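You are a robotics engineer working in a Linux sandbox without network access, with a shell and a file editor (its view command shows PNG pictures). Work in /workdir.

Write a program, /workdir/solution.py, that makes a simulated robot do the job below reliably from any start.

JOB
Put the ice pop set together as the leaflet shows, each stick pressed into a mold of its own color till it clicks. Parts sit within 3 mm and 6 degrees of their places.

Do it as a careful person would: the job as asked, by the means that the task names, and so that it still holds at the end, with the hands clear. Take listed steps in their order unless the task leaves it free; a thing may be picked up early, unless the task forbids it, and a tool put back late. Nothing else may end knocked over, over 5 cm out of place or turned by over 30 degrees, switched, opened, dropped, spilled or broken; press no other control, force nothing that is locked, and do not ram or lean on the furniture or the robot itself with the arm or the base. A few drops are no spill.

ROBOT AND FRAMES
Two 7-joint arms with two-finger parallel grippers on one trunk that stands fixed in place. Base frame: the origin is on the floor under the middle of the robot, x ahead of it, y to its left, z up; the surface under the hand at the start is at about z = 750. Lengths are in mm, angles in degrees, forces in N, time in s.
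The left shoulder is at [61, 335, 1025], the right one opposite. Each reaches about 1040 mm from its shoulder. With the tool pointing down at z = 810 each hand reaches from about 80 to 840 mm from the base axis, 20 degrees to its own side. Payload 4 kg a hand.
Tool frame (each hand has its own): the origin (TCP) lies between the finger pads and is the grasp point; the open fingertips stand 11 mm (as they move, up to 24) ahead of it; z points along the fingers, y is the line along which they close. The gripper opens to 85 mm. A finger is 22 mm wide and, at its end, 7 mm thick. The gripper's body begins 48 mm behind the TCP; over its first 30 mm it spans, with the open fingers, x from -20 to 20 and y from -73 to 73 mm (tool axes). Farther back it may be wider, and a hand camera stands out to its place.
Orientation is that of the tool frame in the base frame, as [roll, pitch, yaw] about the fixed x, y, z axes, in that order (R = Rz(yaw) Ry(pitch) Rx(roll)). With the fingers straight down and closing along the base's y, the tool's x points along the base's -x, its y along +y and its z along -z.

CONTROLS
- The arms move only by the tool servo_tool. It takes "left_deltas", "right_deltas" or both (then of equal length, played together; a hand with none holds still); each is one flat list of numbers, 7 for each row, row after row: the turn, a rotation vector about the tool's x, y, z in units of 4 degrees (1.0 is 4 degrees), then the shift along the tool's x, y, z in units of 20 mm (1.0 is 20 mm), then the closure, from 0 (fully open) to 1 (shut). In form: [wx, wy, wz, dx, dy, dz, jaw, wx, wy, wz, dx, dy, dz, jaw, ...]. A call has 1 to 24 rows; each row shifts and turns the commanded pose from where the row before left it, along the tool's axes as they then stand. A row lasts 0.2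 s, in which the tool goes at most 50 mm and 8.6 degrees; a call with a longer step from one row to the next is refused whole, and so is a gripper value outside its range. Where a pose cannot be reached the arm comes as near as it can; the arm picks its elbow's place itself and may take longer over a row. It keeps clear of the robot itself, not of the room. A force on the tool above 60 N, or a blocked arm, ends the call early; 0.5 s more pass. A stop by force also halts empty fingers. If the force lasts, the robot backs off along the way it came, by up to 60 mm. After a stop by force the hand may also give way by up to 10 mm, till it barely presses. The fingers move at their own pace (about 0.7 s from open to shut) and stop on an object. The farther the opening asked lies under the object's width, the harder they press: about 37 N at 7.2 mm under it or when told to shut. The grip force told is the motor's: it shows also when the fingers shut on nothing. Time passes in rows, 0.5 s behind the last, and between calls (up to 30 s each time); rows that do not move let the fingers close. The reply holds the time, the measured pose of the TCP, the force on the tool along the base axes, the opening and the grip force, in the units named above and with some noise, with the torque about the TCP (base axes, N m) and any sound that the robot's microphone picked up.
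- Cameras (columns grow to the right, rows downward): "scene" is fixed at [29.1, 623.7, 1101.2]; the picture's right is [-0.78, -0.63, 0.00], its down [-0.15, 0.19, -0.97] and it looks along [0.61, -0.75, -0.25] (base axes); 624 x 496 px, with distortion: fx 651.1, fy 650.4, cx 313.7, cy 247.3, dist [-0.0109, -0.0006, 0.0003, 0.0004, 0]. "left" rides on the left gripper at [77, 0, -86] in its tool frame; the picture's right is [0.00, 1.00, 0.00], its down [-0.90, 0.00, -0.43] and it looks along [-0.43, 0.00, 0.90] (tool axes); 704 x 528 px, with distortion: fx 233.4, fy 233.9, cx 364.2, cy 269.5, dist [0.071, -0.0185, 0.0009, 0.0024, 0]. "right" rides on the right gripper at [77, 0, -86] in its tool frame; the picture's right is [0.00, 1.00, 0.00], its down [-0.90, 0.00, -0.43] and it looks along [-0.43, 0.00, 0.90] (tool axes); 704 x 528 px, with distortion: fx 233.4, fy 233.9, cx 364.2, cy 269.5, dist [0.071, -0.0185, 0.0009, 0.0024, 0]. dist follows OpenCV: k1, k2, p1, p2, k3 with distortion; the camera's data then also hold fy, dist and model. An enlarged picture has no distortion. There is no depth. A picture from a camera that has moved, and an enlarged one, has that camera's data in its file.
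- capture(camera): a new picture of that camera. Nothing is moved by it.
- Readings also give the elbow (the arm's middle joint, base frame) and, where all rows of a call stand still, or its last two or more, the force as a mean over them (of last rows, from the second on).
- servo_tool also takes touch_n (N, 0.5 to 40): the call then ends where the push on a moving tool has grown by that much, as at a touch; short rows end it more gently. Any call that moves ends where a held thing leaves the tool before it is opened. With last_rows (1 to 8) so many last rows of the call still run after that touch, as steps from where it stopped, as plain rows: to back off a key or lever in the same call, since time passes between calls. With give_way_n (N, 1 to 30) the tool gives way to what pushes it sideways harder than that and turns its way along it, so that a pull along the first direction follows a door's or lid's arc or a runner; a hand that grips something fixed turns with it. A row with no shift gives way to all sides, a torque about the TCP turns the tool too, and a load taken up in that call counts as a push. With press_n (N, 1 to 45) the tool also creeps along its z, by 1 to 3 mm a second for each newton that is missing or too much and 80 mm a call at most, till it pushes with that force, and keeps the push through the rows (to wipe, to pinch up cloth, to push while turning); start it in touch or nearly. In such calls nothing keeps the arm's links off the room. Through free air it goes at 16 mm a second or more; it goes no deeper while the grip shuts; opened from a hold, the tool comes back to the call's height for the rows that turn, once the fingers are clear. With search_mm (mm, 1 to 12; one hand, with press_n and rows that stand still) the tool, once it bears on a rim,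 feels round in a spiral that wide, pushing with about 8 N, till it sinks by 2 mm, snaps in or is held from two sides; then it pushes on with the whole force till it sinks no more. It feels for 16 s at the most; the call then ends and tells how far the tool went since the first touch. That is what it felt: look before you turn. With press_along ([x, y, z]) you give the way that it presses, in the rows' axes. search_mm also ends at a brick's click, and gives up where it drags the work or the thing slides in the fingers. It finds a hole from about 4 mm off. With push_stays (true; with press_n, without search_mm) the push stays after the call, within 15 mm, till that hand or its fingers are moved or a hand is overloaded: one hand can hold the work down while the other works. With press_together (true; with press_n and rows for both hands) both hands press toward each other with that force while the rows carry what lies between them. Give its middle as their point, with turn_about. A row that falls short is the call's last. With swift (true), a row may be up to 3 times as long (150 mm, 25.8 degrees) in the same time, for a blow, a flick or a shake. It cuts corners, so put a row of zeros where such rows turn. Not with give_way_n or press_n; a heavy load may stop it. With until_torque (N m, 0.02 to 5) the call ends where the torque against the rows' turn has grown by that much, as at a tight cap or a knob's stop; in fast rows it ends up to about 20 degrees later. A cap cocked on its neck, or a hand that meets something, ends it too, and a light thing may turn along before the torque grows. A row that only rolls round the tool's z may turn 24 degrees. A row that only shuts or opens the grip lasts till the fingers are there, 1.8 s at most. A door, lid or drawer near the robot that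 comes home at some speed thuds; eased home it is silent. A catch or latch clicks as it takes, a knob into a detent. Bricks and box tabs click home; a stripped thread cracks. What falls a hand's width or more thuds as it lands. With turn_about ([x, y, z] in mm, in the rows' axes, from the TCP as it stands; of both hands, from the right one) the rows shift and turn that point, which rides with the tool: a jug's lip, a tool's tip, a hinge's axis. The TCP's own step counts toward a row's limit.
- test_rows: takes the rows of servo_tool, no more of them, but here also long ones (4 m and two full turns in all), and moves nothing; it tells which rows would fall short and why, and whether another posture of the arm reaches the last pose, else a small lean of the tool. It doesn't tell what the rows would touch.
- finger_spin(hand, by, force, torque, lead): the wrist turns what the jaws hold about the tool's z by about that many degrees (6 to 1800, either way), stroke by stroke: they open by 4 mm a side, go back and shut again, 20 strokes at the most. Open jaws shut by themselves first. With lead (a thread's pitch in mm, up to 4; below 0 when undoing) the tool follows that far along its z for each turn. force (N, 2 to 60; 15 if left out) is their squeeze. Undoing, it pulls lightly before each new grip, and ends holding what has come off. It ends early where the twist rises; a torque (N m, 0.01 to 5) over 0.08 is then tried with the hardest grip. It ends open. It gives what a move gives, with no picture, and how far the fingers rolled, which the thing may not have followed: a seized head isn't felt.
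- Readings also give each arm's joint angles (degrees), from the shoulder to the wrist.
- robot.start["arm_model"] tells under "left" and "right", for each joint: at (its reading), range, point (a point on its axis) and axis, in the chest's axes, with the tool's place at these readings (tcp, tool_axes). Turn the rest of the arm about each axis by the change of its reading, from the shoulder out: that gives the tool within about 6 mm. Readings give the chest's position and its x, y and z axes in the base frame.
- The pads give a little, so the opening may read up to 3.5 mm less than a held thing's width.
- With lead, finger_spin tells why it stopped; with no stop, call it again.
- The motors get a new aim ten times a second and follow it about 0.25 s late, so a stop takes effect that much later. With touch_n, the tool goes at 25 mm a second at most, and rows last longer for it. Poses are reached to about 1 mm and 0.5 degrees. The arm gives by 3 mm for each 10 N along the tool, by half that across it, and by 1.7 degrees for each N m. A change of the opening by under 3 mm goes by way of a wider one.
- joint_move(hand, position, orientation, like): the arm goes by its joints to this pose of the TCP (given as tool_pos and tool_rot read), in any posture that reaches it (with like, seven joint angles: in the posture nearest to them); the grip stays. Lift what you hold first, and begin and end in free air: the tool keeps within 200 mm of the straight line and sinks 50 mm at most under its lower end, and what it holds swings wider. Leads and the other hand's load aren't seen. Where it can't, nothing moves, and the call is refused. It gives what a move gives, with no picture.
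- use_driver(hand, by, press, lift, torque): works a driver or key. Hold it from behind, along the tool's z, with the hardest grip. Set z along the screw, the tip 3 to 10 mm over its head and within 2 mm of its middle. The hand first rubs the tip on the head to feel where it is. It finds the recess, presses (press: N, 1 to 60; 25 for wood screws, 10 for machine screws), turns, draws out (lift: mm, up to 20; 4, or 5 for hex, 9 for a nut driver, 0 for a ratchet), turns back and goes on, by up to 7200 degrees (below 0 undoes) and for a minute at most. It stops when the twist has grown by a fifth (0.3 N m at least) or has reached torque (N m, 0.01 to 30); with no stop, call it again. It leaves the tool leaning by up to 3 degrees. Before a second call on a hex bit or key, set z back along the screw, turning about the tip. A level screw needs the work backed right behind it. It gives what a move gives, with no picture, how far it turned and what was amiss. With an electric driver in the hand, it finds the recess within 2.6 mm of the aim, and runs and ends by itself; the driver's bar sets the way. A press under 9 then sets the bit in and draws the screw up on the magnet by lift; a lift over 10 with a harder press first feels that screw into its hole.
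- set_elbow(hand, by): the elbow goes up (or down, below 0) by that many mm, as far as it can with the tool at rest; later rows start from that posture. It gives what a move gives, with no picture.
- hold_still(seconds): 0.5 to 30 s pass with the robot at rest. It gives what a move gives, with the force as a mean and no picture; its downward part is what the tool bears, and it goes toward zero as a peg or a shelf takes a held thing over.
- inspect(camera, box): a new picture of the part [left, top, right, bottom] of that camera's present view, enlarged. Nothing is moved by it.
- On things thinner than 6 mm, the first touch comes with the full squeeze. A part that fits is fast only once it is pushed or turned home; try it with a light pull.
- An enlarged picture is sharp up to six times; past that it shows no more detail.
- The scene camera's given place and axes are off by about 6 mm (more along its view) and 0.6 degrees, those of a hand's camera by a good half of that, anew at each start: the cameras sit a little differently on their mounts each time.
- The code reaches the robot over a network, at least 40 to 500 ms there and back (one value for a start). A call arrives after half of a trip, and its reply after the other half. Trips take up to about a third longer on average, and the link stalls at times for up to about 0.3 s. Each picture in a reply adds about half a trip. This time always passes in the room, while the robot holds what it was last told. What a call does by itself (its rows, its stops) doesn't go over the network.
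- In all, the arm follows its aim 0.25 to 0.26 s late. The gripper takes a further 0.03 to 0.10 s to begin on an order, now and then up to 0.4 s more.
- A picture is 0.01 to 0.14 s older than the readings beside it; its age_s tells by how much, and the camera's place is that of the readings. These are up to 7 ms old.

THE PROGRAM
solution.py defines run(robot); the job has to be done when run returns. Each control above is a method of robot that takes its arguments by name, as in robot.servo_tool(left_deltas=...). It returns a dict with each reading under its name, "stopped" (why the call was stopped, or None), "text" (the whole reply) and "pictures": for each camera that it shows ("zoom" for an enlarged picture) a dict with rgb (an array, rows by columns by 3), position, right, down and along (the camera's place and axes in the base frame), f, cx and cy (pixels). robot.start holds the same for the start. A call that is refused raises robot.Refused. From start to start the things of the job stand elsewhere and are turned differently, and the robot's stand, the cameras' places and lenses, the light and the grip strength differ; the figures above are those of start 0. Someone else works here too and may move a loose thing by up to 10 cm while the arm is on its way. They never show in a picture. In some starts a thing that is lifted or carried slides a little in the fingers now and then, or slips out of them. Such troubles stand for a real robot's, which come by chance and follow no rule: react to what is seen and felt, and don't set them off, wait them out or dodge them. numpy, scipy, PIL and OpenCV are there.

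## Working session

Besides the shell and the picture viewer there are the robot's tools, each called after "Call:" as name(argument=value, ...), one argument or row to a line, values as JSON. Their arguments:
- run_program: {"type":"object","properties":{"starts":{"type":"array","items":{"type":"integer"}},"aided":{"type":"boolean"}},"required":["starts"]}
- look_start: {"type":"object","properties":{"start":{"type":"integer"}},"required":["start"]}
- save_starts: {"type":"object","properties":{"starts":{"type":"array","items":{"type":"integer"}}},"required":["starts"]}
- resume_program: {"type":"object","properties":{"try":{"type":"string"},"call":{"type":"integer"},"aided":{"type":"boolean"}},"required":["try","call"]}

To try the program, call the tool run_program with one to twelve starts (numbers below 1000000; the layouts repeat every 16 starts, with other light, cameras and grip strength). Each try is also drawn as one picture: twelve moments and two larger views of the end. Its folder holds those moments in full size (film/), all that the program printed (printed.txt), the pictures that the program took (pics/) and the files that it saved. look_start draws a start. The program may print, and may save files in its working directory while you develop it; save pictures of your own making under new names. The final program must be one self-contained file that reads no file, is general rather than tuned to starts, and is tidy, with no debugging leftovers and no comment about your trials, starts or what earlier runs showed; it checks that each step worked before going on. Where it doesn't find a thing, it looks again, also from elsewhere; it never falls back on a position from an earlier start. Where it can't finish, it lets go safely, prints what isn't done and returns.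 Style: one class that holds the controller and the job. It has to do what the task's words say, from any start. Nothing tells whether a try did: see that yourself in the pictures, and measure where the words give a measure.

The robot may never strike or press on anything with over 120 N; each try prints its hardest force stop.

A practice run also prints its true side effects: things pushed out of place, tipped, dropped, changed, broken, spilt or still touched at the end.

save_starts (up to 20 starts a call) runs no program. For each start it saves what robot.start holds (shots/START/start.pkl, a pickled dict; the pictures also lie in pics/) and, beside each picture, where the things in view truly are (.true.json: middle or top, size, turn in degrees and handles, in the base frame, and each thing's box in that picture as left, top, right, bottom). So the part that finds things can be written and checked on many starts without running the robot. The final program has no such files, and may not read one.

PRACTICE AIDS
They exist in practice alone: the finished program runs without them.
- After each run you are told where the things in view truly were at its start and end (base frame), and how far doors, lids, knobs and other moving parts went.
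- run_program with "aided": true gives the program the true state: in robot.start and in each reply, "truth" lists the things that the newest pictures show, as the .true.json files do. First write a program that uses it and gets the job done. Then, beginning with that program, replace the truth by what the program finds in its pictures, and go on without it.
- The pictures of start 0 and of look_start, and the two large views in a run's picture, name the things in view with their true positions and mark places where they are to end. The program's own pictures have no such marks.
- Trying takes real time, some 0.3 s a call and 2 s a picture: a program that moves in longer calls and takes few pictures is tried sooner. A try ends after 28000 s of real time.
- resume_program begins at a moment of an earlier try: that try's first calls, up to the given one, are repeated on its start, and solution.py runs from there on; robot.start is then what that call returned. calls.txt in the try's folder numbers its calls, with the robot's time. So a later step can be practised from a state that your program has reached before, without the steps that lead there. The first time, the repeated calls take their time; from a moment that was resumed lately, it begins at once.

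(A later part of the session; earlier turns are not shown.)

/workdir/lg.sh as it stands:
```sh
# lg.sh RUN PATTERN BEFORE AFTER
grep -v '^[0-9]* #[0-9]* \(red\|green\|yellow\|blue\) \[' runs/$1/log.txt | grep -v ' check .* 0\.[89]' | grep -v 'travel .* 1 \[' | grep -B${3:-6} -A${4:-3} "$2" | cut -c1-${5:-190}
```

```bash
cd /workdir; sed -n 401,800p src/c_job.py; cat src/z_dev.py
```

```text
                    LOG('found', thing.colour, thing.kind, round(thing.fit, 2), ERR(thing))
        for place, thing in product(self.places, self.parts):
            if not place.thing and place.base.thing and place.kind != 'stick' and self.within(thing, place):
                self.settle(thing, place)

    # ---- planning

    def strain(self, hand, tools, kind, frame):
        """The least strain with which an arm reaches each pose and lifts a part clear from there."""
        lift = max(self.ceiling() - apply(frame, surface(kind, 8))[:, 2].min(), 0)
        low, high = (postures(self.arms[hand], raised(tools, height))[1] for height in (0, lift))
        return np.maximum(low, high).min(1)

    def picks(self, thing, others, hands=tuple(SIDES)):
        """The ways to take a part from among other things, cheapest first."""
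        middle = thing.pose[:3, 3]
        grasp, width, cost, fitting = grasps(thing.kind)
        tools = thing.pose @ grasp
        keep = np.flatnonzero(tools[:, 2, 2] < -.45)
        keep = keep[self.hand_room(tools[keep], others + [thing]) > 3]
        near = self.room(others, middle)
        keep = keep[np.isfinite(crowding(near, tools[keep], width[keep]))]
        points = apply(thing.pose, surface(thing.kind, 1.6))
        own = terrain(points, middle, 130, 1, [1], 0)
        buried = ((near.maps[1] > own.maps[1] + 4) & cv2.erode(own.maps[1], np.ones((5, 5))).astype(bool)).sum()
        openings = width[keep] + np.array([[14], [7]])
        tight = np.array([crowding(near, tools[keep], opening) + crowding(own, tools[keep], opening) + price
                          for opening, price in zip(openings, (0, .6))])
        costs = cost[keep] + tight.min(0) + 2 * (1 + tools[keep, 2, 2]) + 20 * (buried > 25)
        costs += self.random.random(len(keep)) * min(self.setbacks, 4)
        openings = np.choose(tight.argmin(0), openings)[np.isfinite(costs)]
        keep, costs = keep[np.isfinite(costs)], costs[np.isfinite(costs)]
        plans = [Record(thing=thing, hand=hand, grasp=grasp[index], width=width[index], opening=opening,
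                        fitting=fitting[index], cost=total + .4 * (hand in self.parked))
                 for hand in hands
                 for index, opening, total in zip(keep, openings, costs + self.strain(hand, tools[keep], thing.kind, thing.pose))
                 if np.isfinite(total)]
        return sorted(plans, key=lambda plan: plan.cost)

    def placing(self, picks, targets, place=None, extra=0):
        """The cheapest of some picks that can also set the part at one of some poses, or None."""
        if not picks:
            return None
        others = self.others(picks[0].thing)
        land, near = self.room(others), self.room(others, targets[0, :3, 3])
        hands, openings, costs = map(np.array, zip(*((pick.hand, pick.width + 8, pick.cost) for pick in picks)))
        tools = targets[:, None] @ np.array([pick.grasp for pick in picks])
        costs = costs + np.reshape(extra, (-1, 1)) + np.where(tools[..., 2, 2] < .05, 0, np.inf)
        for target, row, total in zip(targets, tools, costs):
            for hand in SIDES:
                mine = np.flatnonzero((hands == hand) & np.isfinite(total))
                total[mine] += np.where(headroom(land, apply(row[mine], HAND_POINTS))[8] > 5, 0, np.inf)
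                mine = mine[np.isfinite(total[mine])]
                total[mine] += crowding(near, row[mine], openings[mine]) / 2
                mine = mine[np.isfinite(total[mine])]
                total[mine] += self.strain(hand, row[mine], picks[0].thing.kind, target)
        target, pick = np.unravel_index(costs.argmin(), costs.shape)
        if np.isinf(costs[target, pick]):
            return None
        return Record(**{**vars(picks[pick]), 'cost': costs[target, pick], 'target': targets[target], 'place': place})

    def plan_fitting(self, picks, place):
        """A plan to put a part straight into its place; a mold may be let go a little above it."""
        picks, plans = [pick for pick in picks if pick.fitting][:150], []
        if picks and self.entered(picks[0].thing, place):
            return self.placing(picks, self.nearest_seat(picks[0].thing, place)[None], place, -20)
        for drop in (0, 12, 23) if picks and place.kind == 'mold' else (0,):
            plans.append(self.placing(picks, raised(self.seat(place), drop) @ HALF_TURNS, place, drop / 10))
            if plans[-1] and plans[-1].cost < picks[0].cost + 3:
                break
        return cheapest(plans)

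    def plan_staging(self, picks, place=None):
        """A plan to lay a part on the free table before the board, handy for its place if one is given."""
        if not picks:
            return None
        thing = picks[0].thing
        others, points = self.others(thing), surface(thing.kind, 3)
        spots = apply(self.board, np.array(list(product(range(-350, 351, 50), (-165, -225), [-25]))))
        disc = skin([solid((2, *[norm(points, axis=1).max() + 20] * 2))], 8)
        spots = spots[headroom(self.room(others), spots[:, None] + disc)[8] > 0]
        spots, plans = np.tile(spots, (24, 1)), []
        order = norm(spots - thing.pose[:3, 3], axis=1) * self.random.uniform(.1, 1, len(spots)) ** .5
        for attempt, spot in enumerate(spots[np.argsort(order)[:24]]):
            tilts = RESTS[thing.kind][attempt % len(RESTS[thing.kind])]
            rests = turn('x', tilts) if attempt < 18 else thing.pose[None, :3, :3]
            yaws = turn('z', self.random.uniform(0, 90) + np.arange(0, 360, 90))
            rests = (yaws[:, None] @ rests).reshape(-1, 3, 3)
            lowest = (points @ rests.swapaxes(1, 2))[..., 2].min(1)
            targets = pose(spot - np.outer(lowest, (0, 0, 1)), rests)
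            turning = np.array([norm(difference(thing.pose, target)[:3]) for target in targets])
            plan = self.placing(picks[:60], targets, extra=turning / 150 + 5 * (attempt >= 18))
            if plan and place:
                sequel = self.plan_fitting(self.picks(part(thing.kind, thing.colour, plan.target), others), place)
                plan.cost += sequel.cost if sequel else 30
            plans += [plan] if plan else []
            if len(plans) > 3 and cheapest(plans).cost < picks[0].cost + 10:
                break
        return cheapest(plans)

    def plan_return(self, plan):
        """A plan to get rid of the held part: onto the free table, or else where it came from."""
        plan = self.plan_staging([plan]) or self.placing([plan], plan.origin[None])
        if not plan:
            raise Trouble('there is no room to lay the part down')
        return plan

    def hinders(self, thing):
        """Whether a loose part lies where another is to go, or where the rack would shut it in."""
        free = [place for place in self.places if not place.thing]
        if any(self.entered(thing, place) for place in free):
            return False
        points = apply(thing.pose, surface(thing.kind, 3))
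        for place in free:
            local, size = apply(inv(self.seat(place)), points), surface(place.kind, 8).max(0) + 3
            if ((abs(local[:, :2]) < size[:2]).all(1) & (local[:, 2] > -size[2])).any():
                return True
        step, near = STEPS.index(thing.kind), abs(difference(self.parts[0].pose, thing.pose)[3:5]) < (240, 140)
        if step < 2 or not near.all() or not free or STEPS.index(free[0].kind) >= step:
            return False
        rack = [part(place.kind, place.colour, self.seat(place)) for place in self.places
                if STEPS.index(place.kind) <= step]
        return not any(pick.cost < 10 and pick.width > 6 for pick in self.picks(thing, self.parts[:1] + rack))

    def plan_for(self, due):
        """A plan to fill one of some places, or to make that easier by laying a part elsewhere."""
        loose = [thing for thing in self.parts if not thing.seated]
        wanted = [(thing, place) for thing, place in product(loose, due)
                  if (thing.kind, thing.colour) == (place.kind, place.colour)]
        wanted = [pair for pair in wanted if self.entered(*pair)] or wanted
        wanted = [(self.picks(thing, self.others(thing)), thing, place) for thing, place in wanted]
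        wanted.sort(key=lambda entry: entry[0][0].cost if entry[0] else np.inf)
        plan = None
        for picks, _, place in wanted:
            if picks and not (plan and plan.cost < picks[0].cost + 1):
                plan = cheapest([plan, self.plan_fitting(picks, place)])
        if plan and plan.cost < 10:
            return plan
        detours = []
        for picks, _, place in wanted:
            detours.append(self.plan_staging(picks, place))
            if detours[-1] and detours[-1].cost < 18:
                return plan if plan and plan.cost < detours[-1].cost else detours[-1]
        for thing in loose:
            if not thing.moved and any(0 < norm(thing.pose[:3, 3] - other.pose[:3, 3]) < 120 for _, other, _ in wanted):
                detour = self.plan_staging(self.picks(thing, self.others(thing)))
                if detour and detour.cost < 18:
                    return detour
        return plan or cheapest(detours)

    def next_plan(self):
        """What to do next, or None if nothing is left that can be done."""
        for thing in self.parts:
            if not thing.seated and self.hinders(thing):
                plan = self.plan_staging(self.picks(thing, self.others(thing)))
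                if plan:
                    return plan
        free = [place for place in self.places if not place.thing]
        for rank in (False, True):
            plan = self.plan_for([place for place in free if (place.kind, place.rank) == (free[0].kind, rank)])
            if plan:
                return plan
        return None

    # ---- handling

    def fetch(self, plan):
        """Takes hold of a part, after a last look at it."""
        hand, thing = plan.hand, plan.thing
        self.park(OTHER[hand])
        self.grip(hand, plan.opening)
        self.travel(hand, self.aloft(hand, thing.pose @ plan.grasp), then=thing.pose @ plan.grasp)
        before, views = thing.pose, []
        for camera in (hand, OTHER[hand]):
            views.append(self.look(camera, before[:3, 3], SIZE[thing.kind] + 20))
            thing.pose = before
            fit = refine(thing, self.sights(thing, views), LEVEL)
            if fit > .7:
                break
        LOG('before grasp', round(fit, 2), difference(before, thing.pose), ERR(thing))
        if fit < .55 or norm(difference(before, thing.pose)) > 7:
            raise Trouble(f'the {name(thing)} is no longer where it was')
        goal = thing.pose @ plan.grasp
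        room = headroom(self.room(self.parts), apply(goal, self.outer_points(hand)))[8]
        self.edge(hand, raised(goal, max(10 - room, 15)))
        short = self.slide(hand, goal, 5, touch_n=6)
        LOG('down', round(short, 1), difference(goal, self.tool(hand)))
        if short > 3:
            raise Trouble(f'the {hand} hand met something on its way down')
        plan.grasp = plan.grasp @ pose(np.array((1, 0, 1)) * difference(goal, self.tool(hand))[3:])
        self.grip(hand, 0)
        LOG('width', self.opening(hand), plan.width)
        if not -4 < self.opening(hand) - plan.width < 3:
            self.grip(hand, plan.opening)
            raise Trouble(f'the {hand} hand missed the {name(thing)}')
        self.held, plan.origin = plan, thing.pose

    def regard(self, plan):
        """Measures how the part now lies in the hand, and where the part that takes it is."""
        thing, tool, base = plan.thing, self.tool(plan.hand), plan.place and plan.place.base.thing
        thing.pose = tool @ inv(plan.grasp)
        views = self.look_with_both((2 * thing.pose + plan.target)[:3, 3] / 3, SIZE[thing.kind] + 20)
        fit = find_held(thing, self.sights(thing, views), tool)
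        LOG('in hand', round(fit, 2), difference(inv(thing.pose) @ tool, plan.grasp), ERR(thing))
        if fit < .4:
            raise Trouble(f'the {name(thing)} does not lie in the hand as it should')
        plan.grasp = inv(thing.pose) @ tool
        if base:
            before = base.pose
            fit = refine(base, self.sights(base, views), NUDGED)
            LOG('base', round(fit, 2), difference(before, base.pose), ERR(base))
            if fit < .35:
                raise Trouble(f'the {name(base)} is no longer where it was')
            plan.target = base.pose @ inv(before) @ plan.target

    def press_home(self, plan):
        """Lowers the held part into its place; tells whether it got there, and a stick with a click."""
        hand, kind, goal = plan.hand, plan.thing.kind, plan.target @ plan.grasp
        gentle = raised(goal, {'mold': 12, 'stick': BINDING}.get(kind, 99))
        if (kind == 'mold' or gentle[2, 3] < self.tool(hand)[2, 3]) and self.slide(hand, gentle, 5, touch_n=5) > 3:
            LOG('early touch', difference(goal, self.tool(hand)), self.reading[f'{hand}_wrist_force'])
            return False
        beyond, self.clicked = 8 if kind == 'stick' else 0 if self.drop(plan) > 1 else 3, False
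        left = self.slide(hand, raised(goal, -beyond), 2.5, touch_n=PUSH[kind]) - beyond
        LOG('press', round(left, 1), (self.tool(hand) - goal)[:3, 3], self.reading[f'{hand}_wrist_force'], self.clicked)
        if not self.clicked and (left > 5 or kind == 'stick'):
            self.servo(hand, [np.zeros(6)] * 3, press_n=PUSH[kind] + 7, search_mm=3,
                       press_along=(-self.tool(hand)[2, :3]).tolist())
            left = self.tool(hand)[2, 3] - goal[2, 3]
            LOG('search', round(left, 1), (self.tool(hand) - goal)[:3, 3], self.reading[f'{hand}_wrist_force'], self.clicked)
        return self.clicked or left < (1 if kind == 'stick' else 5)

    def drop(self, plan):
        """How far above its seat the part is to be let go."""
        return plan.target[2, 3] - self.seat(plan.place)[2, 3] if plan.place else 0

    def offer(self, plan):
        """Carries the held part to just above its target and tries to set it there."""
        hand, goal, grasp = plan.hand, plan.target @ plan.grasp, plan.grasp
        entry = ENTRY[plan.thing.kind] - self.drop(plan) + 5 if plan.place else 15
        self.rise(hand)
        self.travel(hand, self.aloft(hand, goal), then=goal)
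        if self.slide(hand, raised(goal, entry + 12), 5, touch_n=5) > 3:
            self.slide(hand, raised(self.tool(hand), 15), 5)
        self.regard(plan)
        goal = plan.target @ plan.grasp
        if norm(difference(grasp, plan.grasp)) > 10 or self.hand_room(goal, self.lying()) < 0:
            self.held = plan.place and self.plan_fitting([plan], plan.place) or self.plan_return(plan)
            return False
        self.edge(hand, raised(goal, entry))
        return self.press_home(plan) if plan.place else self.set_down(plan)

    def deliver(self):
        """Takes the held part to its place or its spot on the table and lets go of it there."""
        plan = self.held
        home = plan.place and self.entered(plan.thing, plan.place) and self.press_home(plan)
        for _ in range(4):
            if not home and not self.bound(self.held):
                home = self.offer(self.held)
        plan, thing, place = self.held, plan.thing, self.held.place
        if not home:
            raise Trouble(f'the {name(thing)} does not go in')
        self.release(plan)
        thing.pose, thing.moved = raised(plan.target, -self.drop(plan)), True
        self.rise(plan.hand)
        if place:
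            self.confirm(thing, place)

    def confirm(self, thing, place):
        """Checks by sight that a part sits in its place; a mold that sits askew is turned straight."""
        views = self.look_with_both(thing.pose[:3, 3], SIZE[thing.kind])
        fit = refine(thing, self.sights(thing, views), PLACED)
        twist = abs(difference(self.nearest_seat(thing, place), thing.pose)[2])
        LOG('placed', fit, difference(self.nearest_seat(thing, place), thing.pose), ERR(thing))
        if thing.kind == 'mold' and twist > 3 and fit > .7 and self.entered(thing, place) and not thing.turned:
            thing.turned = True
            plan = self.plan_fitting(self.picks(thing, self.others(thing)), place)
            LOG('askew', plan and (plan.cost, plan.width))
            if plan:
                self.fetch(plan)
                return self.deliver()
        sits = fit > .35 and self.within(thing, place)
        self.settle(thing, place)
        if not sits:
            raise Trouble(f'the {name(thing)} may not sit in its place')
        self.setbacks = 0

    def set_down(self, plan):
        return self.slide(plan.hand, raised(plan.target @ plan.grasp, -1), 4, touch_n=3) < 8

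    def bound(self, plan):
        """Whether the held part is a stick that binds in its mold."""
        plan.thing.pose = self.tool(plan.hand) @ inv(plan.grasp)
        return plan.thing.kind == 'stick' and plan.place and self.entered(plan.thing, plan.place)

    def release(self, plan):
        self.held = None
        self.grip(plan.hand, plan.width + 8)

    def carries(self):
        """Whether a hand holds a part that is free to be carried."""
        plan = self.held
        return plan and self.opening(plan.hand) > plan.width / 2 and not self.bound(plan)

    def recover(self):
        """Lays down what is still held and draws the hands up."""
        if self.carries():
            try:
                self.held = self.plan_return(self.held)
                self.deliver()
            except Trouble as trouble:
                print(f'{trouble}; letting go')
        if self.held:
            plan, tool, carried = self.held, self.tool(self.held.hand), self.carries()
            self.held, self.parts = None, self.parts if self.bound(plan) else self.others(plan.thing)
            if carried:
                depth = max(self.hand_room(tool, self.parts) - 3, 0)
                self.slide(plan.hand, raised(tool, -depth), 4, touch_n=3)
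            self.release(plan)
        for hand in SIDES:
            self.rise(hand)

    # ---- the whole job

    def build(self):
        """Fits part after part, with a new survey after any trouble and once more at the end."""
        surveyed = False
        for _ in range(80):
            try:
                if not surveyed:
                    self.recover()
                    self.survey()
                plan = self.next_plan()
                if plan is None and not surveyed or self.setbacks > 8:
                    return
                surveyed = plan is not None
                if plan:
                    LOG('PLAN', plan.thing.colour, plan.thing.kind, plan.thing.pose[:3, 3], plan.hand, plan.width, plan.opening, round(plan.cost, 1), plan.grasp[:3, 2], plan.target[:3, 3], bool(plan.place), self.reading['time'])
                    self.fetch(plan)
                    self.deliver()
            except Trouble as trouble:
                print(f'{trouble}; looking again')
                surveyed = False
                self.setbacks += 1

    def run(self):
        try:
            self.find_board()
            self.read_leaflet()
            self.build()
            self.recover()
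            for hand in SIDES:
                self.park(hand)
        except Trouble as trouble:
            print(f'Stopped: {trouble}.')
        undone = [name(place) for place in self.places if not place.thing]
        if undone or not self.places:
            print('Not done:', ', '.join(undone) or 'the whole set')
        else:
            print('The set is put together.')


def name(thing):
    return f'{thing.colour} {thing.kind}'


def cheapest(plans):
    return min(filter(None, plans), key=lambda plan: plan.cost, default=None)


def run(robot):
    Assembler(robot).run()


# ---- development hooks
import pickle as _pickle, time as _time
np.set_printoptions(suppress=True, linewidth=200, precision=1)
_S = Record(shots=[], truth=[], log=None, me=None, t0=_time.time())
def LOG(*a):
    if _S.log is None: _S.log = open('log.txt', 'w')
    t = _S.me.reading['time'] if _S.me else 0
    print(f'{t:.0f} #{len(_S.shots)}', *[round(float(x), 2) if isinstance(x, (float, np.floating)) else x for x in a], file=_S.log, flush=True)
def KEEP(self, view, picture, reply):
    _S.me = self
    new = reply.get('truth') or []
    _S.truth = new + (_S.truth if len(_S.truth) < 200 else _S.truth[:200])
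    with open('shots.bin', 'ab') as f:
        _pickle.dump(dict(png=cv2.imencode('.png', picture['rgb'])[1], f=view.f, cx=view.centre[0], cy=view.centre[1], hand=view.hand, tool=view.tool, opening=self.opening(view.hand), hands=[b.astype('f4') for b in view.hands], truth=new,
            mount=self.mounts[view.hand], time=self.reading['time'], board=self.board, parts=[(t.kind, t.colour, t.pose.copy(), t.seated) for t in self.parts],
            joints={h: self.joints(h) for h in SIDES}), f)
    _S.shots.append(0)
def ERR(thing):
    for t in _S.truth:
        if thing.kind in t['name'] and (thing.colour in t['name'] or thing.kind == 'foot') and norm(thing.pose[:3, 3] - t['centre']) < 15:
            return f"err {thing.pose[:3, 3] - t['centre']} tilt {np.degrees(np.arccos(np.clip(thing.pose[2, 2], -1, 1))):.0f}/{t['tilt']}"
    return f'at {thing.pose[:3, 3]}'
_print = print
def print(*a, **k):
    if 'file' not in k: LOG('PRINT', *a)
    _print(*a, **k)
class _Proxy:
    def __init__(s, r): s._r = r; s.start = r.start; s.Refused = r.Refused
    def __getattr__(s, n):
        f = getattr(s._r, n)
        def g(**k):
            try: r = f(**k)
            except s.Refused as e: LOG('REFUSED', n, e); raise
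            extra = [l[:230] for l in r['text'].split('\n') if l and not l.startswith(('time', 'left_', 'right_', 'chest', 'right joints', 'left joints')) and 'changed by as much as was asked' not in l]
            if extra and n != 'inspect': LOG('  >', n, extra)
            return r
        return g
def run(robot):
    a = Assembler(_Proxy(robot)); _S.me = a
    a.run()
    import resource
    LOG('END wall', round(_time.time() - _S.t0), 'cpu', round(_time.process_time()), 'MB', resource.getrusage(resource.RUSAGE_SELF).ru_maxrss // 1024)
```

```bash
cd /workdir; cat runs/013_start22/log.txt | cut -c1-260; echo ------; sh lg.sh 013_start21 'slipped' 7 2 200 | head -90
```

```text
0 #0 travel right 1 [-38.  19. -75.  89.  18.  86. 142.] [-98.  32. -37. 106. -40.  92.  93.] 2.2
5 #0 travel left 1 [ -9.  24. -33.  86.  13.  74. 154.] [  7.  41.   0.  50. -22.  89. 131.] 0.8
8 #1 travel left 1 [  7.  41.   0.  50. -22.  89. 131.] [-13.  10. -45.  94.   6.  59. 146.] 1.1
11 #2 travel left 2 [-12.  11. -44.  92.   7.  59. 146.] [-86.  29. -20. 106. -44.  98. 100.] 2.6
14 #2 REFUSED joint_move it found no way there; nothing moved
16 #2 REFUSED joint_move it found no way there; nothing moved
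16 #2 travel left 2 [-58.   9. -31. 123. -16.  84. 159.] [-98.  32. -37. 106. -40.  92.  93.] 2.3
16 #2 REFUSED joint_move it found no way there; nothing moved
19 #2 REFUSED joint_move it found no way there; nothing moved
21 #2 REFUSED joint_move it found no way there; nothing moved
21 #2 travel left 2 [-76.  45. -30. 126. -22.  96. 118.] [-106.   37.  -52.  106.  -36.   86.   86.] 1.9
25 #2 travel right 1 [-97.  33. -36. 105. -40.  92.  94.] [-65.   7. -85. 108.  -9.  45. 122.] 1.7
28 #3 travel right 1 [-56.  10. -77. 106.  -6.  45. 120.] [-17.  31. -35.  78.  -7.  64.  82.] 1.1
31 #4 white plate [750. -72. 776.] 0.98
31 #4 white plate [ 750. -135.  776.] 0.57
31 #4 white plate [750.  -9. 776.] 0.56
31 #4 white plate [594. 204. 776.] 0.33
31 #4 white plate [684. -72. 776.] 0.33
31 #4 white foot [ 705. -417.  775.] 0.39
31 #4 white foot [591. -78. 775.] 0.77
31 #4 white foot [756.   9. 775.] 0.44
31 #4 white foot [594. 231. 775.] 0.46
31 #4 travel right 1 [-17.  32. -35.  77.  -7.  63.  82.] [  8.  33. -17.  85.   6.  46. 106.] 0.6
38 #5 travel right 1 [  7.  34. -18.  84.   6.  45. 105.] [21. 42.  0. 66. -3. 64. 71.] 0.7
42 #6 travel right 1 [20. 42. -0. 67. -2. 63. 70.] [ 33.  34.  17.  92. -21.  38.   4.] 1.5
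46 #8 travel right 1 [ 32.  34.  17.  92. -21.  38.   3.] [-63.   5.   0. 102. -44.  96. -11.] 2.6
52 #8 travel left None [-105.   38.  -50.  104.  -35.   87.   86.] [ 24.  41. -14.  70.  11.  52.  91.] 2.7
52 #8 travel left None [-105.   38.  -50.  104.  -35.   87.   86.] [ 33.  45.   0.  57.   0.  63. 116.] 2.8
52 #8 travel left None [-105.   38.  -50.  104.  -35.   87.   86.] [ 12.  45. -41.  70.  35.  57.  76.] 2.9
52 #8 travel left None [-105.   38.  -50.  104.  -35.   87.   86.] [ 25.  55. -35.  43.  34.  80. 121.] 3.1
52 #8 travel left None [-105.   38.  -50.  104.  -35.   87.   86.] [ 43.  53.  24.  43. -16.  77. 142.] 3.3
52 #8 travel left None [-105.   38.  -50.  104.  -35.   87.   86.] [ 46.  42.  28.  70. -27.  55. 115.] 3.4
52 #8 travel left None [-105.   38.  -50.  104.  -35.   87.   86.] [  2.  57. -74.  70.  64.  72.  62.] 4.1
52 #8 travel left None [-105.   38.  -50.  104.  -35.   87.   86.] [  9.  59. -71.  57.  61.  80.  87.] 4.2
52 #8 PRINT Stopped: the left arm has no free way.
52 #8 PRINT Not done: the whole set
52 #8 END wall 117 cpu 13 MB 152
------
166 #28 press 1.7 [ 0.6 -0.3  1.7] [-0.9, -1.5, 6.6] False
171 #30 placed 0.95 [ 0.2 -0.3 -0.6 -0.3  0.7 -0.6] err [-0.3 -0.3 -0.7] tilt 0/0
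171 #30 PLAN blue leg [693.1 254.8 803.4] left 8 22 0.5 [ 0.  0. -1.] [537.3 -27.6 809.7] True 170.6
193 #32 before grasp 0.81 [-0.   0.   0.1  0.1 -0.1 -0. ] err [ 0.2 -0.2 -0.6] tilt 0/0
198 #32 down 0.9 [ 0.1  0.2 -0.3 -0.1 -0.2 -0.9]
199 #32 width 8.2 8
202 #32   > joint_move ['heard: thud']
205 #32 PRINT the blue leg slipped out; looking again
267 #44 found blue leg 0.99 err [ 0.5 -0.5 -1.1] tilt 119/118
267 #44 survey []
267 #44 PLAN blue leg [566.5 -54.5 782.9] right 50 64 3.5 [-0.  -1.   0.3] [ 312.9 -169.9  753.8] False 266.7
283 #45 before grasp 0.97 [ 0.  -0.1  0.1 -0.3  0.   0.1] err [ 0.2 -0.6 -1.1] tilt 119/118
286 #45 down -0.0 [ 0.  -0.1  0.  -0.6  1.1 -0.2]
288 #45 width 50.0 50
290 #45   > servo_tool ['stopped in row 1 (right hand): the held thing left the tool; the commanded pose is now the measured one']
290 #45 PRINT the blue leg slipped out; looking again
343 #57 found blue leg 0.98 err [ 0.2 -0.2 -0.3] tilt 95/95
343 #57 survey []
--
579 #70 width 50.1 50
588 #72 in hand 0.95 [-0.2  0.9 -0.1 -0.6  0.1  0.6] err [-1.1 -0.  -0.2] tilt 91/90
596 #72 PLAN blue leg [312.7 430.1 753.8] left 50 64 35.4 [-0.  -1.   0.3] [312.7 430.1 753.8] False 596.1
620 #73 before grasp 0.94 [ 0.  -0.3  0.  -0.5 -0.  -0.1] err [-1.3 -0.4 -0.2] tilt 90/90
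623 #73 down -0.3 [ 0.2  0.3 -0.1  0.4 -0.1  0.2]
625 #73 width 49.9 50
626 #73   > servo_tool ['heard: thud', 'stopped in row 5 (left hand): the held thing left the tool; the commanded pose is now the measured one']
629 #73 PRINT the blue leg slipped out; looking again
685 #85 found blue leg 0.97 err [ 0.2  0.3 -0.2] tilt 91/90
685 #85 survey []
--
2616 #215 width 50.0 50
2625 #217 in hand 0.96 [-0.4  0.2  0.1 -0.6  0.   1.1] err [-1.2 -0.7 -1.5] tilt 90/90
2633 #217 PLAN blue leg [312.7 430.1 753.8] left 50 64 35.3 [-0.  -1.   0.3] [312.7 430.1 753.8] False 2633.1
2652 #218 before grasp 0.95 [ 0.  -0.1  0.  -0.1 -0.  -1.2] err [-0.2 -0.4 -0.2] tilt 90/90
2655 #218 down -0.2 [-0.1 -0.   0.3 -0.2  0.2  0.3]
2657 #218 width 49.7 50
2662 #218   > servo_tool ['stopped in row 20 (left hand): the held thing left the tool; the commanded pose is now the measured one']
2667 #218 PRINT the blue leg slipped out; looking again
2731 #230 found blue leg 0.98 err [0.  0.5 1.1] tilt 92/90
2731 #230 survey []
--
3245 #264 width 50.1 50
3254 #266 in hand 0.96 [-0.3  0.5  0.3 -0.9  0.1  1.4] err [-0.6 -0.9 -1.4] tilt 91/90
3262 #266 PLAN blue leg [312.7 430.1 753.8] left 50 64 35.1 [0.  1.  0.3] [312.7 430.1 753.8] False 3262.3
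3280 #267 before grasp 0.94 [-0.   0.   0.  -0.   0.  -0.4] err [-0.9 -0.8 -0.2] tilt 90/90
3284 #267 down 1.1 [ 0.4 -0.  -0.  -0.3  0.4 -1. ]
3285 #267 width 49.8 50
3290 #267   > servo_tool ['stopped in row 17 (left hand): the held thing left the tool; the commanded pose is now the measured one']
3294 #267 PRINT the blue leg slipped out; looking again
3348 #279 found blue leg 0.91 err [ 0.1 -0.2 -0.4] tilt 90/90
3348 #279 survey []
--
3557 #292 width 50.0 50
3567 #294 in hand 0.97 [-0.3  0.3  0.  -0.1  0.1  1.3] err [-1.3 -0.4 -0.9] tilt 90/90
3575 #294 PLAN blue leg [312.7 430.1 753.8] left 50 64 35.0 [0.  1.  0.3] [312.7 430.1 753.8] False 3574.9
3592 #295 before grasp 0.94 [-0.  -0.   0.  -0.1  0.  -0.5] err [-0.8 -0.9 -0.2] tilt 90/90
3596 #295 down -0.6 [ 0.  -0.1 -0.3  0.4 -0.4  0.6]
3598 #295 width 49.9 50
3598 #295   > servo_tool ['stopped in row 4 (left hand): the held thing left the tool; the commanded pose is now the measured one']
3600 #295 PRINT the blue leg slipped out; looking again
3659 #307 found blue leg 0.98 err [ 0.2 -0.3 -0.2] tilt 91/90
3659 #307 survey []
--
3920 #325 in hand 0.92 [-0.1  0.3 -0.1 -0.6  0.1  1. ] err [-1.1 -0.6 -0.4] tilt 90/90
3928 #325 PLAN blue leg [312.7 430.1 753.8] left 50 64 35.4 [0.  1.  0.3] [312.7 430.1 753.8] False 3928.1
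3949 #326 before grasp 0.95 [-0.   0.  -0.  -0.2  0.   0.1] err [-0.3 -0.1 -0.2] tilt 90/90
3952 #326 down 0.3 [-0.2  0.1 -0.2  0.3 -0.  -0.4]
3954 #326 width 50.0 50
3963 #328 in hand 0.96 [-0.1  0.4  0.3 -0.7  0.1  0.2] err [-1.   0.  -1.1] tilt 90/90
3965 #328   > servo_tool ['stopped in row 2 (left hand): the held thing left the tool; the commanded pose is now the measured one']
3966 #328 PRINT the blue leg slipped out; looking again
3974 #328 PRINT Not done: blue leg, white plate, yellow mold, red mold, red mold, green mold, green mold, yellow mold, red stick, yellow stick, green stick, green stick, red stick, yellow stick
3974 #328 END wall 6310 cpu 1634 MB 244
```

```bash
cd /workdir; grep -E 'PLAN|PRINT' runs/013_start21/log.txt | cut -c1-200 | head -70; sed -n '/^267 #44 PLAN/,/^343 #57 survey/p' runs/013_start21/log.txt | grep -v ' check ' | cut -c1-220 | head -30
```

```text
115 #25 PLAN blue leg [693.6 -94.5 802.7] right 8 22 0.4 [-0.3  0.  -1. ] [537.7 188.2 809.9] True 114.7
171 #30 PLAN blue leg [693.1 254.8 803.4] left 8 22 0.5 [ 0.  0. -1.] [537.3 -27.6 809.7] True 170.6
205 #32 PRINT the blue leg slipped out; looking again
267 #44 PLAN blue leg [566.5 -54.5 782.9] right 50 64 3.5 [-0.  -1.   0.3] [ 312.9 -169.9  753.8] False 266.7
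290 #45 PRINT the blue leg slipped out; looking again
343 #57 PLAN red stick [ 623.4 -151.7  779.3] left 22.0 29.0 3.5 [-0. -1. -0.] [ 312.9 -219.9  767. ] False 342.6
408 #60 PLAN blue leg [599.2 -46.2 770.7] left 70 84 36.7 [ 0.3 -1.   0. ] [312.7 430.1 753.8] False 407.6
464 #63 PLAN blue leg [312.7 430.1 753.8] left 50 64 35.6 [-0.  -1.   0.3] [312.7 430.1 753.8] False 464.4
509 #66 PLAN blue leg [312.7 430.1 753.8] left 50 64 35.1 [-0.  -1.   0.3] [312.7 430.1 753.8] False 509.3
551 #69 PLAN blue leg [312.7 430.1 753.8] left 50 64 34.6 [-0.  -1.   0.3] [312.7 430.1 753.8] False 550.7
596 #72 PLAN blue leg [312.7 430.1 753.8] left 50 64 35.4 [-0.  -1.   0.3] [312.7 430.1 753.8] False 596.1
629 #73 PRINT the blue leg slipped out; looking again
685 #85 PLAN blue leg [336.2 434.3 753.8] left 50 64 35.5 [-0.  -1.   0.3] [312.7 430.1 753.8] False 684.6
744 #88 PLAN blue leg [312.7 430.1 753.8] left 50 64 36.1 [-0.  -1.   0.3] [312.7 430.1 753.8] False 744.5
789 #91 PLAN blue leg [312.7 430.1 753.8] left 50 64 35.0 [-0.  -1.   0.3] [312.7 430.1 753.8] False 789.3
835 #94 PLAN blue leg [312.7 430.1 753.8] left 50 64 35.8 [-0.  -1.   0.3] [312.7 430.1 753.8] False 834.7
880 #97 PLAN blue leg [312.7 430.1 753.8] left 50 64 36.7 [-0.  -1.   0.3] [312.7 430.1 753.8] False 880.4
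926 #100 PLAN blue leg [312.7 430.1 753.8] left 50 64 35.8 [-0.  -1.   0.3] [312.7 430.1 753.8] False 925.6
972 #103 PLAN blue leg [312.7 430.1 753.8] left 50 64 36.3 [-0.  -1.   0.3] [312.7 430.1 753.8] False 971.7
1017 #106 PLAN blue leg [312.7 430.1 753.8] left 50 64 36.4 [-0.  -1.   0.3] [312.7 430.1 753.8] False 1016.9
1062 #109 PLAN blue leg [312.7 430.1 753.8] left 50 64 35.7 [-0.  -1.   0.3] [312.7 430.1 753.8] False 1062.4
1106 #112 PLAN blue leg [312.7 430.1 753.8] left 50 64 34.6 [-0.  -1.   0.3] [312.7 430.1 753.8] False 1105.6
1147 #115 PLAN blue leg [312.7 430.1 753.8] left 50 64 35.7 [-0.  -1.   0.3] [312.7 430.1 753.8] False 1147.2
1192 #118 PLAN blue leg [312.7 430.1 753.8] left 50 64 36.0 [-0.  -1.   0.3] [312.7 430.1 753.8] False 1192.3
1239 #121 PLAN blue leg [312.7 430.1 753.8] left 50 64 35.5 [-0.  -1.   0.3] [312.7 430.1 753.8] False 1238.9
1284 #124 PLAN blue leg [312.7 430.1 753.8] left 50 64 35.3 [-0.  -1.   0.3] [312.7 430.1 753.8] False 1284.5
1330 #127 PLAN blue leg [312.7 430.1 753.8] left 50 64 35.5 [-0.  -1.   0.3] [312.7 430.1 753.8] False 1329.6
1375 #130 PLAN blue leg [312.7 430.1 753.8] left 50 64 34.9 [-0.  -1.   0.3] [312.7 430.1 753.8] False 1375.2
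1422 #133 PLAN blue leg [312.7 430.1 753.8] left 50 64 36.3 [-0.  -1.   0.3] [312.7 430.1 753.8] False 1421.5
1466 #136 PLAN blue leg [312.7 430.1 753.8] left 50 64 35.2 [-0.  -1.   0.3] [312.7 430.1 753.8] False 1466.0
1511 #139 PLAN blue leg [312.7 430.1 753.8] left 50 64 34.7 [-0.  -1.   0.3] [312.7 430.1 753.8] False 1510.6
1556 #142 PLAN blue leg [312.7 430.1 753.8] left 50 64 35.1 [-0.  -1.   0.3] [312.7 430.1 753.8] False 1555.6
1599 #145 PLAN blue leg [312.7 430.1 753.8] left 50 64 34.8 [-0.  -1.   0.3] [312.7 430.1 753.8] False 1599.2
1644 #148 PLAN blue leg [312.7 430.1 753.8] left 50 64 36.3 [-0.  -1.   0.3] [312.7 430.1 753.8] False 1643.9
1686 #151 PLAN blue leg [312.7 430.1 753.8] left 50 64 34.5 [-0.  -1.   0.3] [312.7 430.1 753.8] False 1685.8
1730 #154 PLAN blue leg [312.7 430.1 753.8] left 50 64 34.8 [-0.  -1.   0.3] [312.7 430.1 753.8] False 1730.4
1775 #157 PLAN blue leg [312.7 430.1 753.8] left 50 64 35.2 [-0.  -1.   0.3] [312.7 430.1 753.8] False 1775.4
1820 #160 PLAN blue leg [312.7 430.1 753.8] left 50 64 35.9 [-0.  -1.   0.3] [312.7 430.1 753.8] False 1820.3
1865 #163 PLAN blue leg [312.7 430.1 753.8] left 50 64 34.7 [-0.  -1.   0.3] [312.7 430.1 753.8] False 1864.7
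1910 #166 PLAN blue leg [312.7 430.1 753.8] left 50 64 35.6 [-0.  -1.   0.3] [312.7 430.1 753.8] False 1909.6
1953 #169 PLAN blue leg [312.7 430.1 753.8] left 50 64 34.5 [-0.  -1.   0.3] [312.7 430.1 753.8] False 1953.2
1998 #172 PLAN blue leg [312.7 430.1 753.8] left 50 64 35.8 [-0.  -1.   0.3] [312.7 430.1 753.8] False 1997.9
2040 #175 PLAN blue leg [312.7 430.1 753.8] left 50 64 36.4 [-0.  -1.   0.3] [312.7 430.1 753.8] False 2040.3
2085 #178 PLAN blue leg [312.7 430.1 753.8] left 50 64 35.6 [-0.  -1.   0.3] [312.7 430.1 753.8] False 2084.7
2126 #181 PLAN blue leg [312.7 430.1 753.8] left 50 64 35.3 [-0.  -1.   0.3] [312.7 430.1 753.8] False 2125.9
2170 #184 PLAN blue leg [312.7 430.1 753.8] left 50 64 34.7 [-0.  -1.   0.3] [312.7 430.1 753.8] False 2170.2
2209 #187 PLAN blue leg [312.7 430.1 753.8] left 50 64 35.3 [-0.  -1.   0.3] [312.7 430.1 753.8] False 2209.4
2249 #190 PLAN blue leg [312.7 430.1 753.8] left 50 64 35.2 [-0.  -1.   0.3] [312.7 430.1 753.8] False 2248.8
2287 #193 PLAN blue leg [312.7 430.1 753.8] left 50 64 36.4 [-0.  -1.   0.3] [312.7 430.1 753.8] False 2287.2
2332 #196 PLAN blue leg [312.7 430.1 753.8] left 50 64 36.0 [-0.  -1.   0.3] [312.7 430.1 753.8] False 2332.2
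2373 #199 PLAN blue leg [312.7 430.1 753.8] left 50 64 35.4 [-0.  -1.   0.3] [312.7 430.1 753.8] False 2373.0
2417 #202 PLAN blue leg [312.7 430.1 753.8] left 50 64 34.9 [-0.  -1.   0.3] [312.7 430.1 753.8] False 2417.0
2462 #205 PLAN blue leg [312.7 430.1 753.8] left 50 64 35.8 [-0.  -1.   0.3] [312.7 430.1 753.8] False 2461.6
2505 #208 PLAN blue leg [312.7 430.1 753.8] left 50 64 34.8 [-0.  -1.   0.3] [312.7 430.1 753.8] False 2505.2
2548 #211 PLAN blue leg [312.7 430.1 753.8] left 50 64 36.2 [-0.  -1.   0.3] [312.7 430.1 753.8] False 2548.2
2591 #214 PLAN blue leg [312.7 430.1 753.8] left 50 64 36.1 [-0.  -1.   0.3] [312.7 430.1 753.8] False 2590.8
2633 #217 PLAN blue leg [312.7 430.1 753.8] left 50 64 35.3 [-0.  -1.   0.3] [312.7 430.1 753.8] False 2633.1
2667 #218 PRINT the blue leg slipped out; looking again
2731 #230 PLAN blue leg [319.  431.5 755.1] left 50 64 34.8 [0.  1.  0.3] [312.7 430.1 753.8] False 2730.9
2789 #233 PLAN blue leg [312.7 430.1 753.8] left 50 64 36.0 [0.  1.  0.3] [312.7 430.1 753.8] False 2789.3
2831 #236 PLAN blue leg [312.7 430.1 753.8] left 50 64 36.1 [0.  1.  0.3] [312.7 430.1 753.8] False 2831.1
2875 #239 PLAN blue leg [312.7 430.1 753.8] left 50 64 36.0 [0.  1.  0.3] [312.7 430.1 753.8] False 2875.1
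2915 #242 PLAN blue leg [312.7 430.1 753.8] left 50 64 35.0 [0.  1.  0.3] [312.7 430.1 753.8] False 2915.3
2953 #245 PLAN blue leg [312.7 430.1 753.8] left 50 64 34.8 [0.  1.  0.3] [312.7 430.1 753.8] False 2953.3
2998 #248 PLAN blue leg [312.7 430.1 753.8] left 50 64 35.0 [0.  1.  0.3] [312.7 430.1 753.8] False 2997.8
3040 #251 PLAN blue leg [312.7 430.1 753.8] left 50 64 35.0 [0.  1.  0.3] [312.7 430.1 753.8] False 3039.8
3086 #254 PLAN blue leg [312.7 430.1 753.8] left 50 64 36.1 [0.  1.  0.3] [312.7 430.1 753.8] False 3085.6
3131 #257 PLAN blue leg [312.7 430.1 753.8] left 50 64 34.9 [0.  1.  0.3] [312.7 430.1 753.8] False 3130.6
3177 #260 PLAN blue leg [312.7 430.1 753.8] left 50 64 34.7 [0.  1.  0.3] [312.7 430.1 753.8] False 3176.9
3216 #263 PLAN blue leg [312.7 430.1 753.8] left 50 64 35.8 [0.  1.  0.3] [312.7 430.1 753.8] False 3216.3
267 #44 PLAN blue leg [566.5 -54.5 782.9] right 50 64 3.5 [-0.  -1.   0.3] [ 312.9 -169.9  753.8] False 266.7
281 #44 travel right 1 [-15.  32.  18.  81. -30.  75.  85.] [ 11.  40. -15.  80.  -4.  55.  70.] 0.7
283 #45 before grasp 0.97 [ 0.  -0.1  0.1 -0.3  0.   0.1] err [ 0.2 -0.6 -1.1] tilt 119/118
286 #45 down -0.0 [ 0.  -0.1  0.  -0.6  1.1 -0.2]
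288 #45 width 50.0 50
290 #45   > servo_tool ['stopped in row 1 (right hand): the held thing left the tool; the commanded pose is now the measured one']
290 #45 PRINT the blue leg slipped out; looking again
296 #45 travel right 1 [ 13.  40. -11.  80.  -8.  55.  72.] [ 15.  20. -26.  95.  10.  58.  92.] 0.5
298 #46 travel right 1 [ 15.  20. -26.  95.  10.  58.  92.] [ 18.  38.   0.  64. -12.  75.  74.] 0.7
301 #47 travel right 1 [ 19.  38.   0.  64. -12.  75.  74.] [ -6.  31.   0.  79. -19.  70. 103.] 0.6
304 #48 travel right 1 [ -6.  31.  -1.  79. -19.  70. 102.] [  2.   3.   0. 113. -13.  54. 140.] 0.8
307 #49 travel right 1 [ -1.   3.  -3. 113. -13.  53. 140.] [-42.  10.   0. 117. -33.  56. 155.] 1.4
310 #50 travel right 1 [-42.  10.   1. 116. -33.  57. 155.] [-33.  38.   0.  72. -26.  81. 131.] 1.0
313 #51 travel right 1 [-34.  38.  -1.  72. -25.  81. 131.] [-97.  32. -37. 105. -39.  95.  86.] 2.4
318 #51 travel left 1 [-60.   7.   0.  98. -41.  99. -17.] [  60.    7.   -0.  120.   38.   47. -134.] 2.8
324 #52 travel left 1 [  55.    7.   -6.  120.   39.   48. -134.] [ 20.  38. -15.  62.  13.  79. -79.] 1.2
329 #53 travel left 1 [ 21.  38. -14.  62.  13.  78. -79.] [ -2.  33. -16.  72.  10.  75. -59.] 0.5
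331 #54 travel left 1 [ -0.  33. -13.  72.   8.  74. -58.] [ -79.  -22.  -84.  116.  -15.   52. -134.] 2.7
336 #55 travel left 1 [ -83.  -21.  -86.  115.  -15.   52. -132.] [ -63.   -9.  -45.  122.   -8.   46. -112.] 1.4
339 #56 travel left 1 [ -62.   -8.  -45.  121.   -6.   46. -113.] [-20.  28. -19.  82.  14.  68. -91.] 0.9
343 #57 blue [597.  -27.  789.8] 6 [('l', 1.15)] 0.98
343 #57 found blue leg 0.98 err [ 0.2 -0.2 -0.3] tilt 95/95
343 #57 survey []
```

```bash
cd /workdir; cat dev2.py; cat t6.py
```

```text
import pickle,sys,time,glob
exec(''.join(open(f'/workdir/src/{n}.py').read() for n in ('a_geometry','b_vision','c_job')))
np.set_printoptions(suppress=True,linewidth=200,precision=1)
ERR=lambda t:''
def shots(run,maps=False):
    out=[]
    with open(f'/workdir/runs/{run}/shots.bin','rb') as f:
        while True:
            try: out.append(pickle.load(f))
            except EOFError: return out
def rgb(p): return cv2.imdecode(p['png'],1)
def rehand(p):
    H=p['hands']
    if len(H[8])==3: return H
    A,B=PALM.reshape(-1,3),H[17].reshape(-1,3).astype(float);R=Rotation.align_vectors(B-B.mean(0),A-A.mean(0))[0].as_matrix();T=pose(B.mean(0)-R@A.mean(0),R)
    o=norm(H[9].mean((0,1))-H[10].mean((0,1)))-7
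    return hand_solids(p['tool'],np.float64(p['opening']))[:-len(WRIST)]+hand_solids(T,np.float64(o))
def view(p,mount=None):
    p['hands']=rehand(p)
    im=rgb(p);return Record(hand=p['hand'],tool=p['tool'],hands=p['hands'] if 'hands' in p else hand_solids(p['tool'],np.float64(p['opening']))[:-len(WRIST)],pose=p['tool']@(p['mount'] if mount is None else mount),f=p['f'],centre=np.array([p['cx'],p['cy']]),maps=colour_maps(im),rgb=im,truth=p['truth'])
def things(p):
    o=[]
    for k,c,T,s in p['parts']: o.append(part(k,c,T));o[-1].seated=s
    return o
def draw(v,things,cov=None):
    im=v.rgb.copy()
    for t in things:
        p,_=outline(v,t);u,_=project(v,p)
        for a in u:
            if abs(a).max()<3000: cv2.circle(im,tuple((a*16).astype(int)),14,(255,0,255),-1,cv2.LINE_AA,4)
    c=np.zeros((528,704,3),'u1');c[:min(528,im.shape[0]),:min(704,im.shape[1])]=im[:528,:704];return c
def show(ims,cols=3,sc=.7,name='v/m.png'):
    ims=list(ims);cols=min(cols,len(ims));ims+=[ims[0]*0]*(-len(ims)%cols)
    M=np.vstack([np.hstack(ims[i:i+cols]) for i in range(0,len(ims),cols)]);cv2.imwrite('/workdir/'+name,cv2.resize(M,None,fx=sc,fy=sc,interpolation=cv2.INTER_AREA)[...,::-1])
def pp(T): return str(T[:3,3].round(1))+str(Rotation.from_matrix(T[:3,:3]).as_euler('ZXZ' if abs(T[2,2])<.99 else 'ZXY',degrees=True).round(1))
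def agent(run,i):
    """an Assembler in the state of picture i of a run"""
    global read_panel
    p=shots(run)[i];start=int(run.split('start')[1].split('_')[0])
    r=pickle.load(open(f'/workdir/shots/{start%16}/start.pkl','rb'))
    a=Assembler(Record(start=r,Refused=KeyError));a.reading=dict(r)
    for h in SIDES:
        a.reading[f'{h}_joint angles']=p['joints'][h];T=forward(a.arms[h],p['joints'][h][None])[0][0]
        a.reading[f'{h}_tool_pos']=T[:3,3];a.reading[f'{h}_tool_rot']=Rotation.from_matrix(T[:3,:3]).as_euler('xyz',degrees=True)
    a.parts=things(p)
    if a.parts:
        a.lay_out(a.parts[0]);keep=read_panel
        a.look_from=lambda *x:None;read_panel=lambda *x:['red','green','yellow','red','green','yellow'];a.read_leaflet();read_panel=keep;del a.look_from
        for pl in a.places:
            for t in a.parts[1:]:
                if t.seated and not pl.thing and pl.base.thing and t.kind==pl.kind and norm(a.seat(pl)[:3,3]-t.pose[:3,3])<8: pl.thing=t
    return a
def detail(v,cov,t,reach=1.5):
    """picture and colour map with the edge points: green fits, red does not"""
    p,_,o=edges(v,t,cov,reach);u,_=project(v,p);out=[]
    for im in (v.rgb.copy(),np.dstack([v.maps[t.colour]]*3)):
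        im=im.copy();im[...,2]=np.where(cov>=HAND,im[...,2]//2+100,im[...,2])
        for a,b in zip(u,o): cv2.circle(im,tuple((a*16).astype(int)),28,(0,255,0) if abs(b)<1.5 else (255,0,0),-1,cv2.LINE_AA,4)
        c=np.zeros((528,704,3),'u1');c[:min(528,im.shape[0]),:min(704,im.shape[1])]=im[:528,:704];out.append(c)
    return out
if __name__=='__main__':
    S=shots(sys.argv[1]);show([draw(view(S[int(i)]),things(S[int(i)])) for i in sys.argv[2:]])
# offline: plan the rest of a job from the state at a picture:  t6.py RUN INDEX
from dev2 import *
def play(a,quiet=False):
    out=[]
    for i in range(30):
        t=time.time();p=a.next_plan()
        if not p: break
        T=p.thing.pose@p.grasp;U=p.target@p.grasp
        if not quiet: print(p.thing.colour,p.thing.kind,p.thing.pose[:3,3].round(),p.hand,p.width,p.opening-p.width,'cost',round(p.cost,1),'tilt',np.degrees(np.arccos([-T[2,2],-U[2,2]])).round(),p.target[:3,3].round(),'' if p.place else 'STAGE',round(time.time()-t,1))
        a.parked={h for h in SIDES if h!=p.hand}
        p.thing.pose=a.seat(p.place) if p.place else p.target;p.thing.moved=True
        if p.place: a.settle(p.thing,p.place)
    print('left:',[(x.colour,x.kind) for x in a.places if not x.thing])
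if __name__=='__main__':
    a=agent(sys.argv[1],int(sys.argv[2]))
    if a.missing():
        S=shots(sys.argv[1]);i=int(sys.argv[2]);a.update([view(p) for p in S[i-11:i+1]])
    play(a)
```

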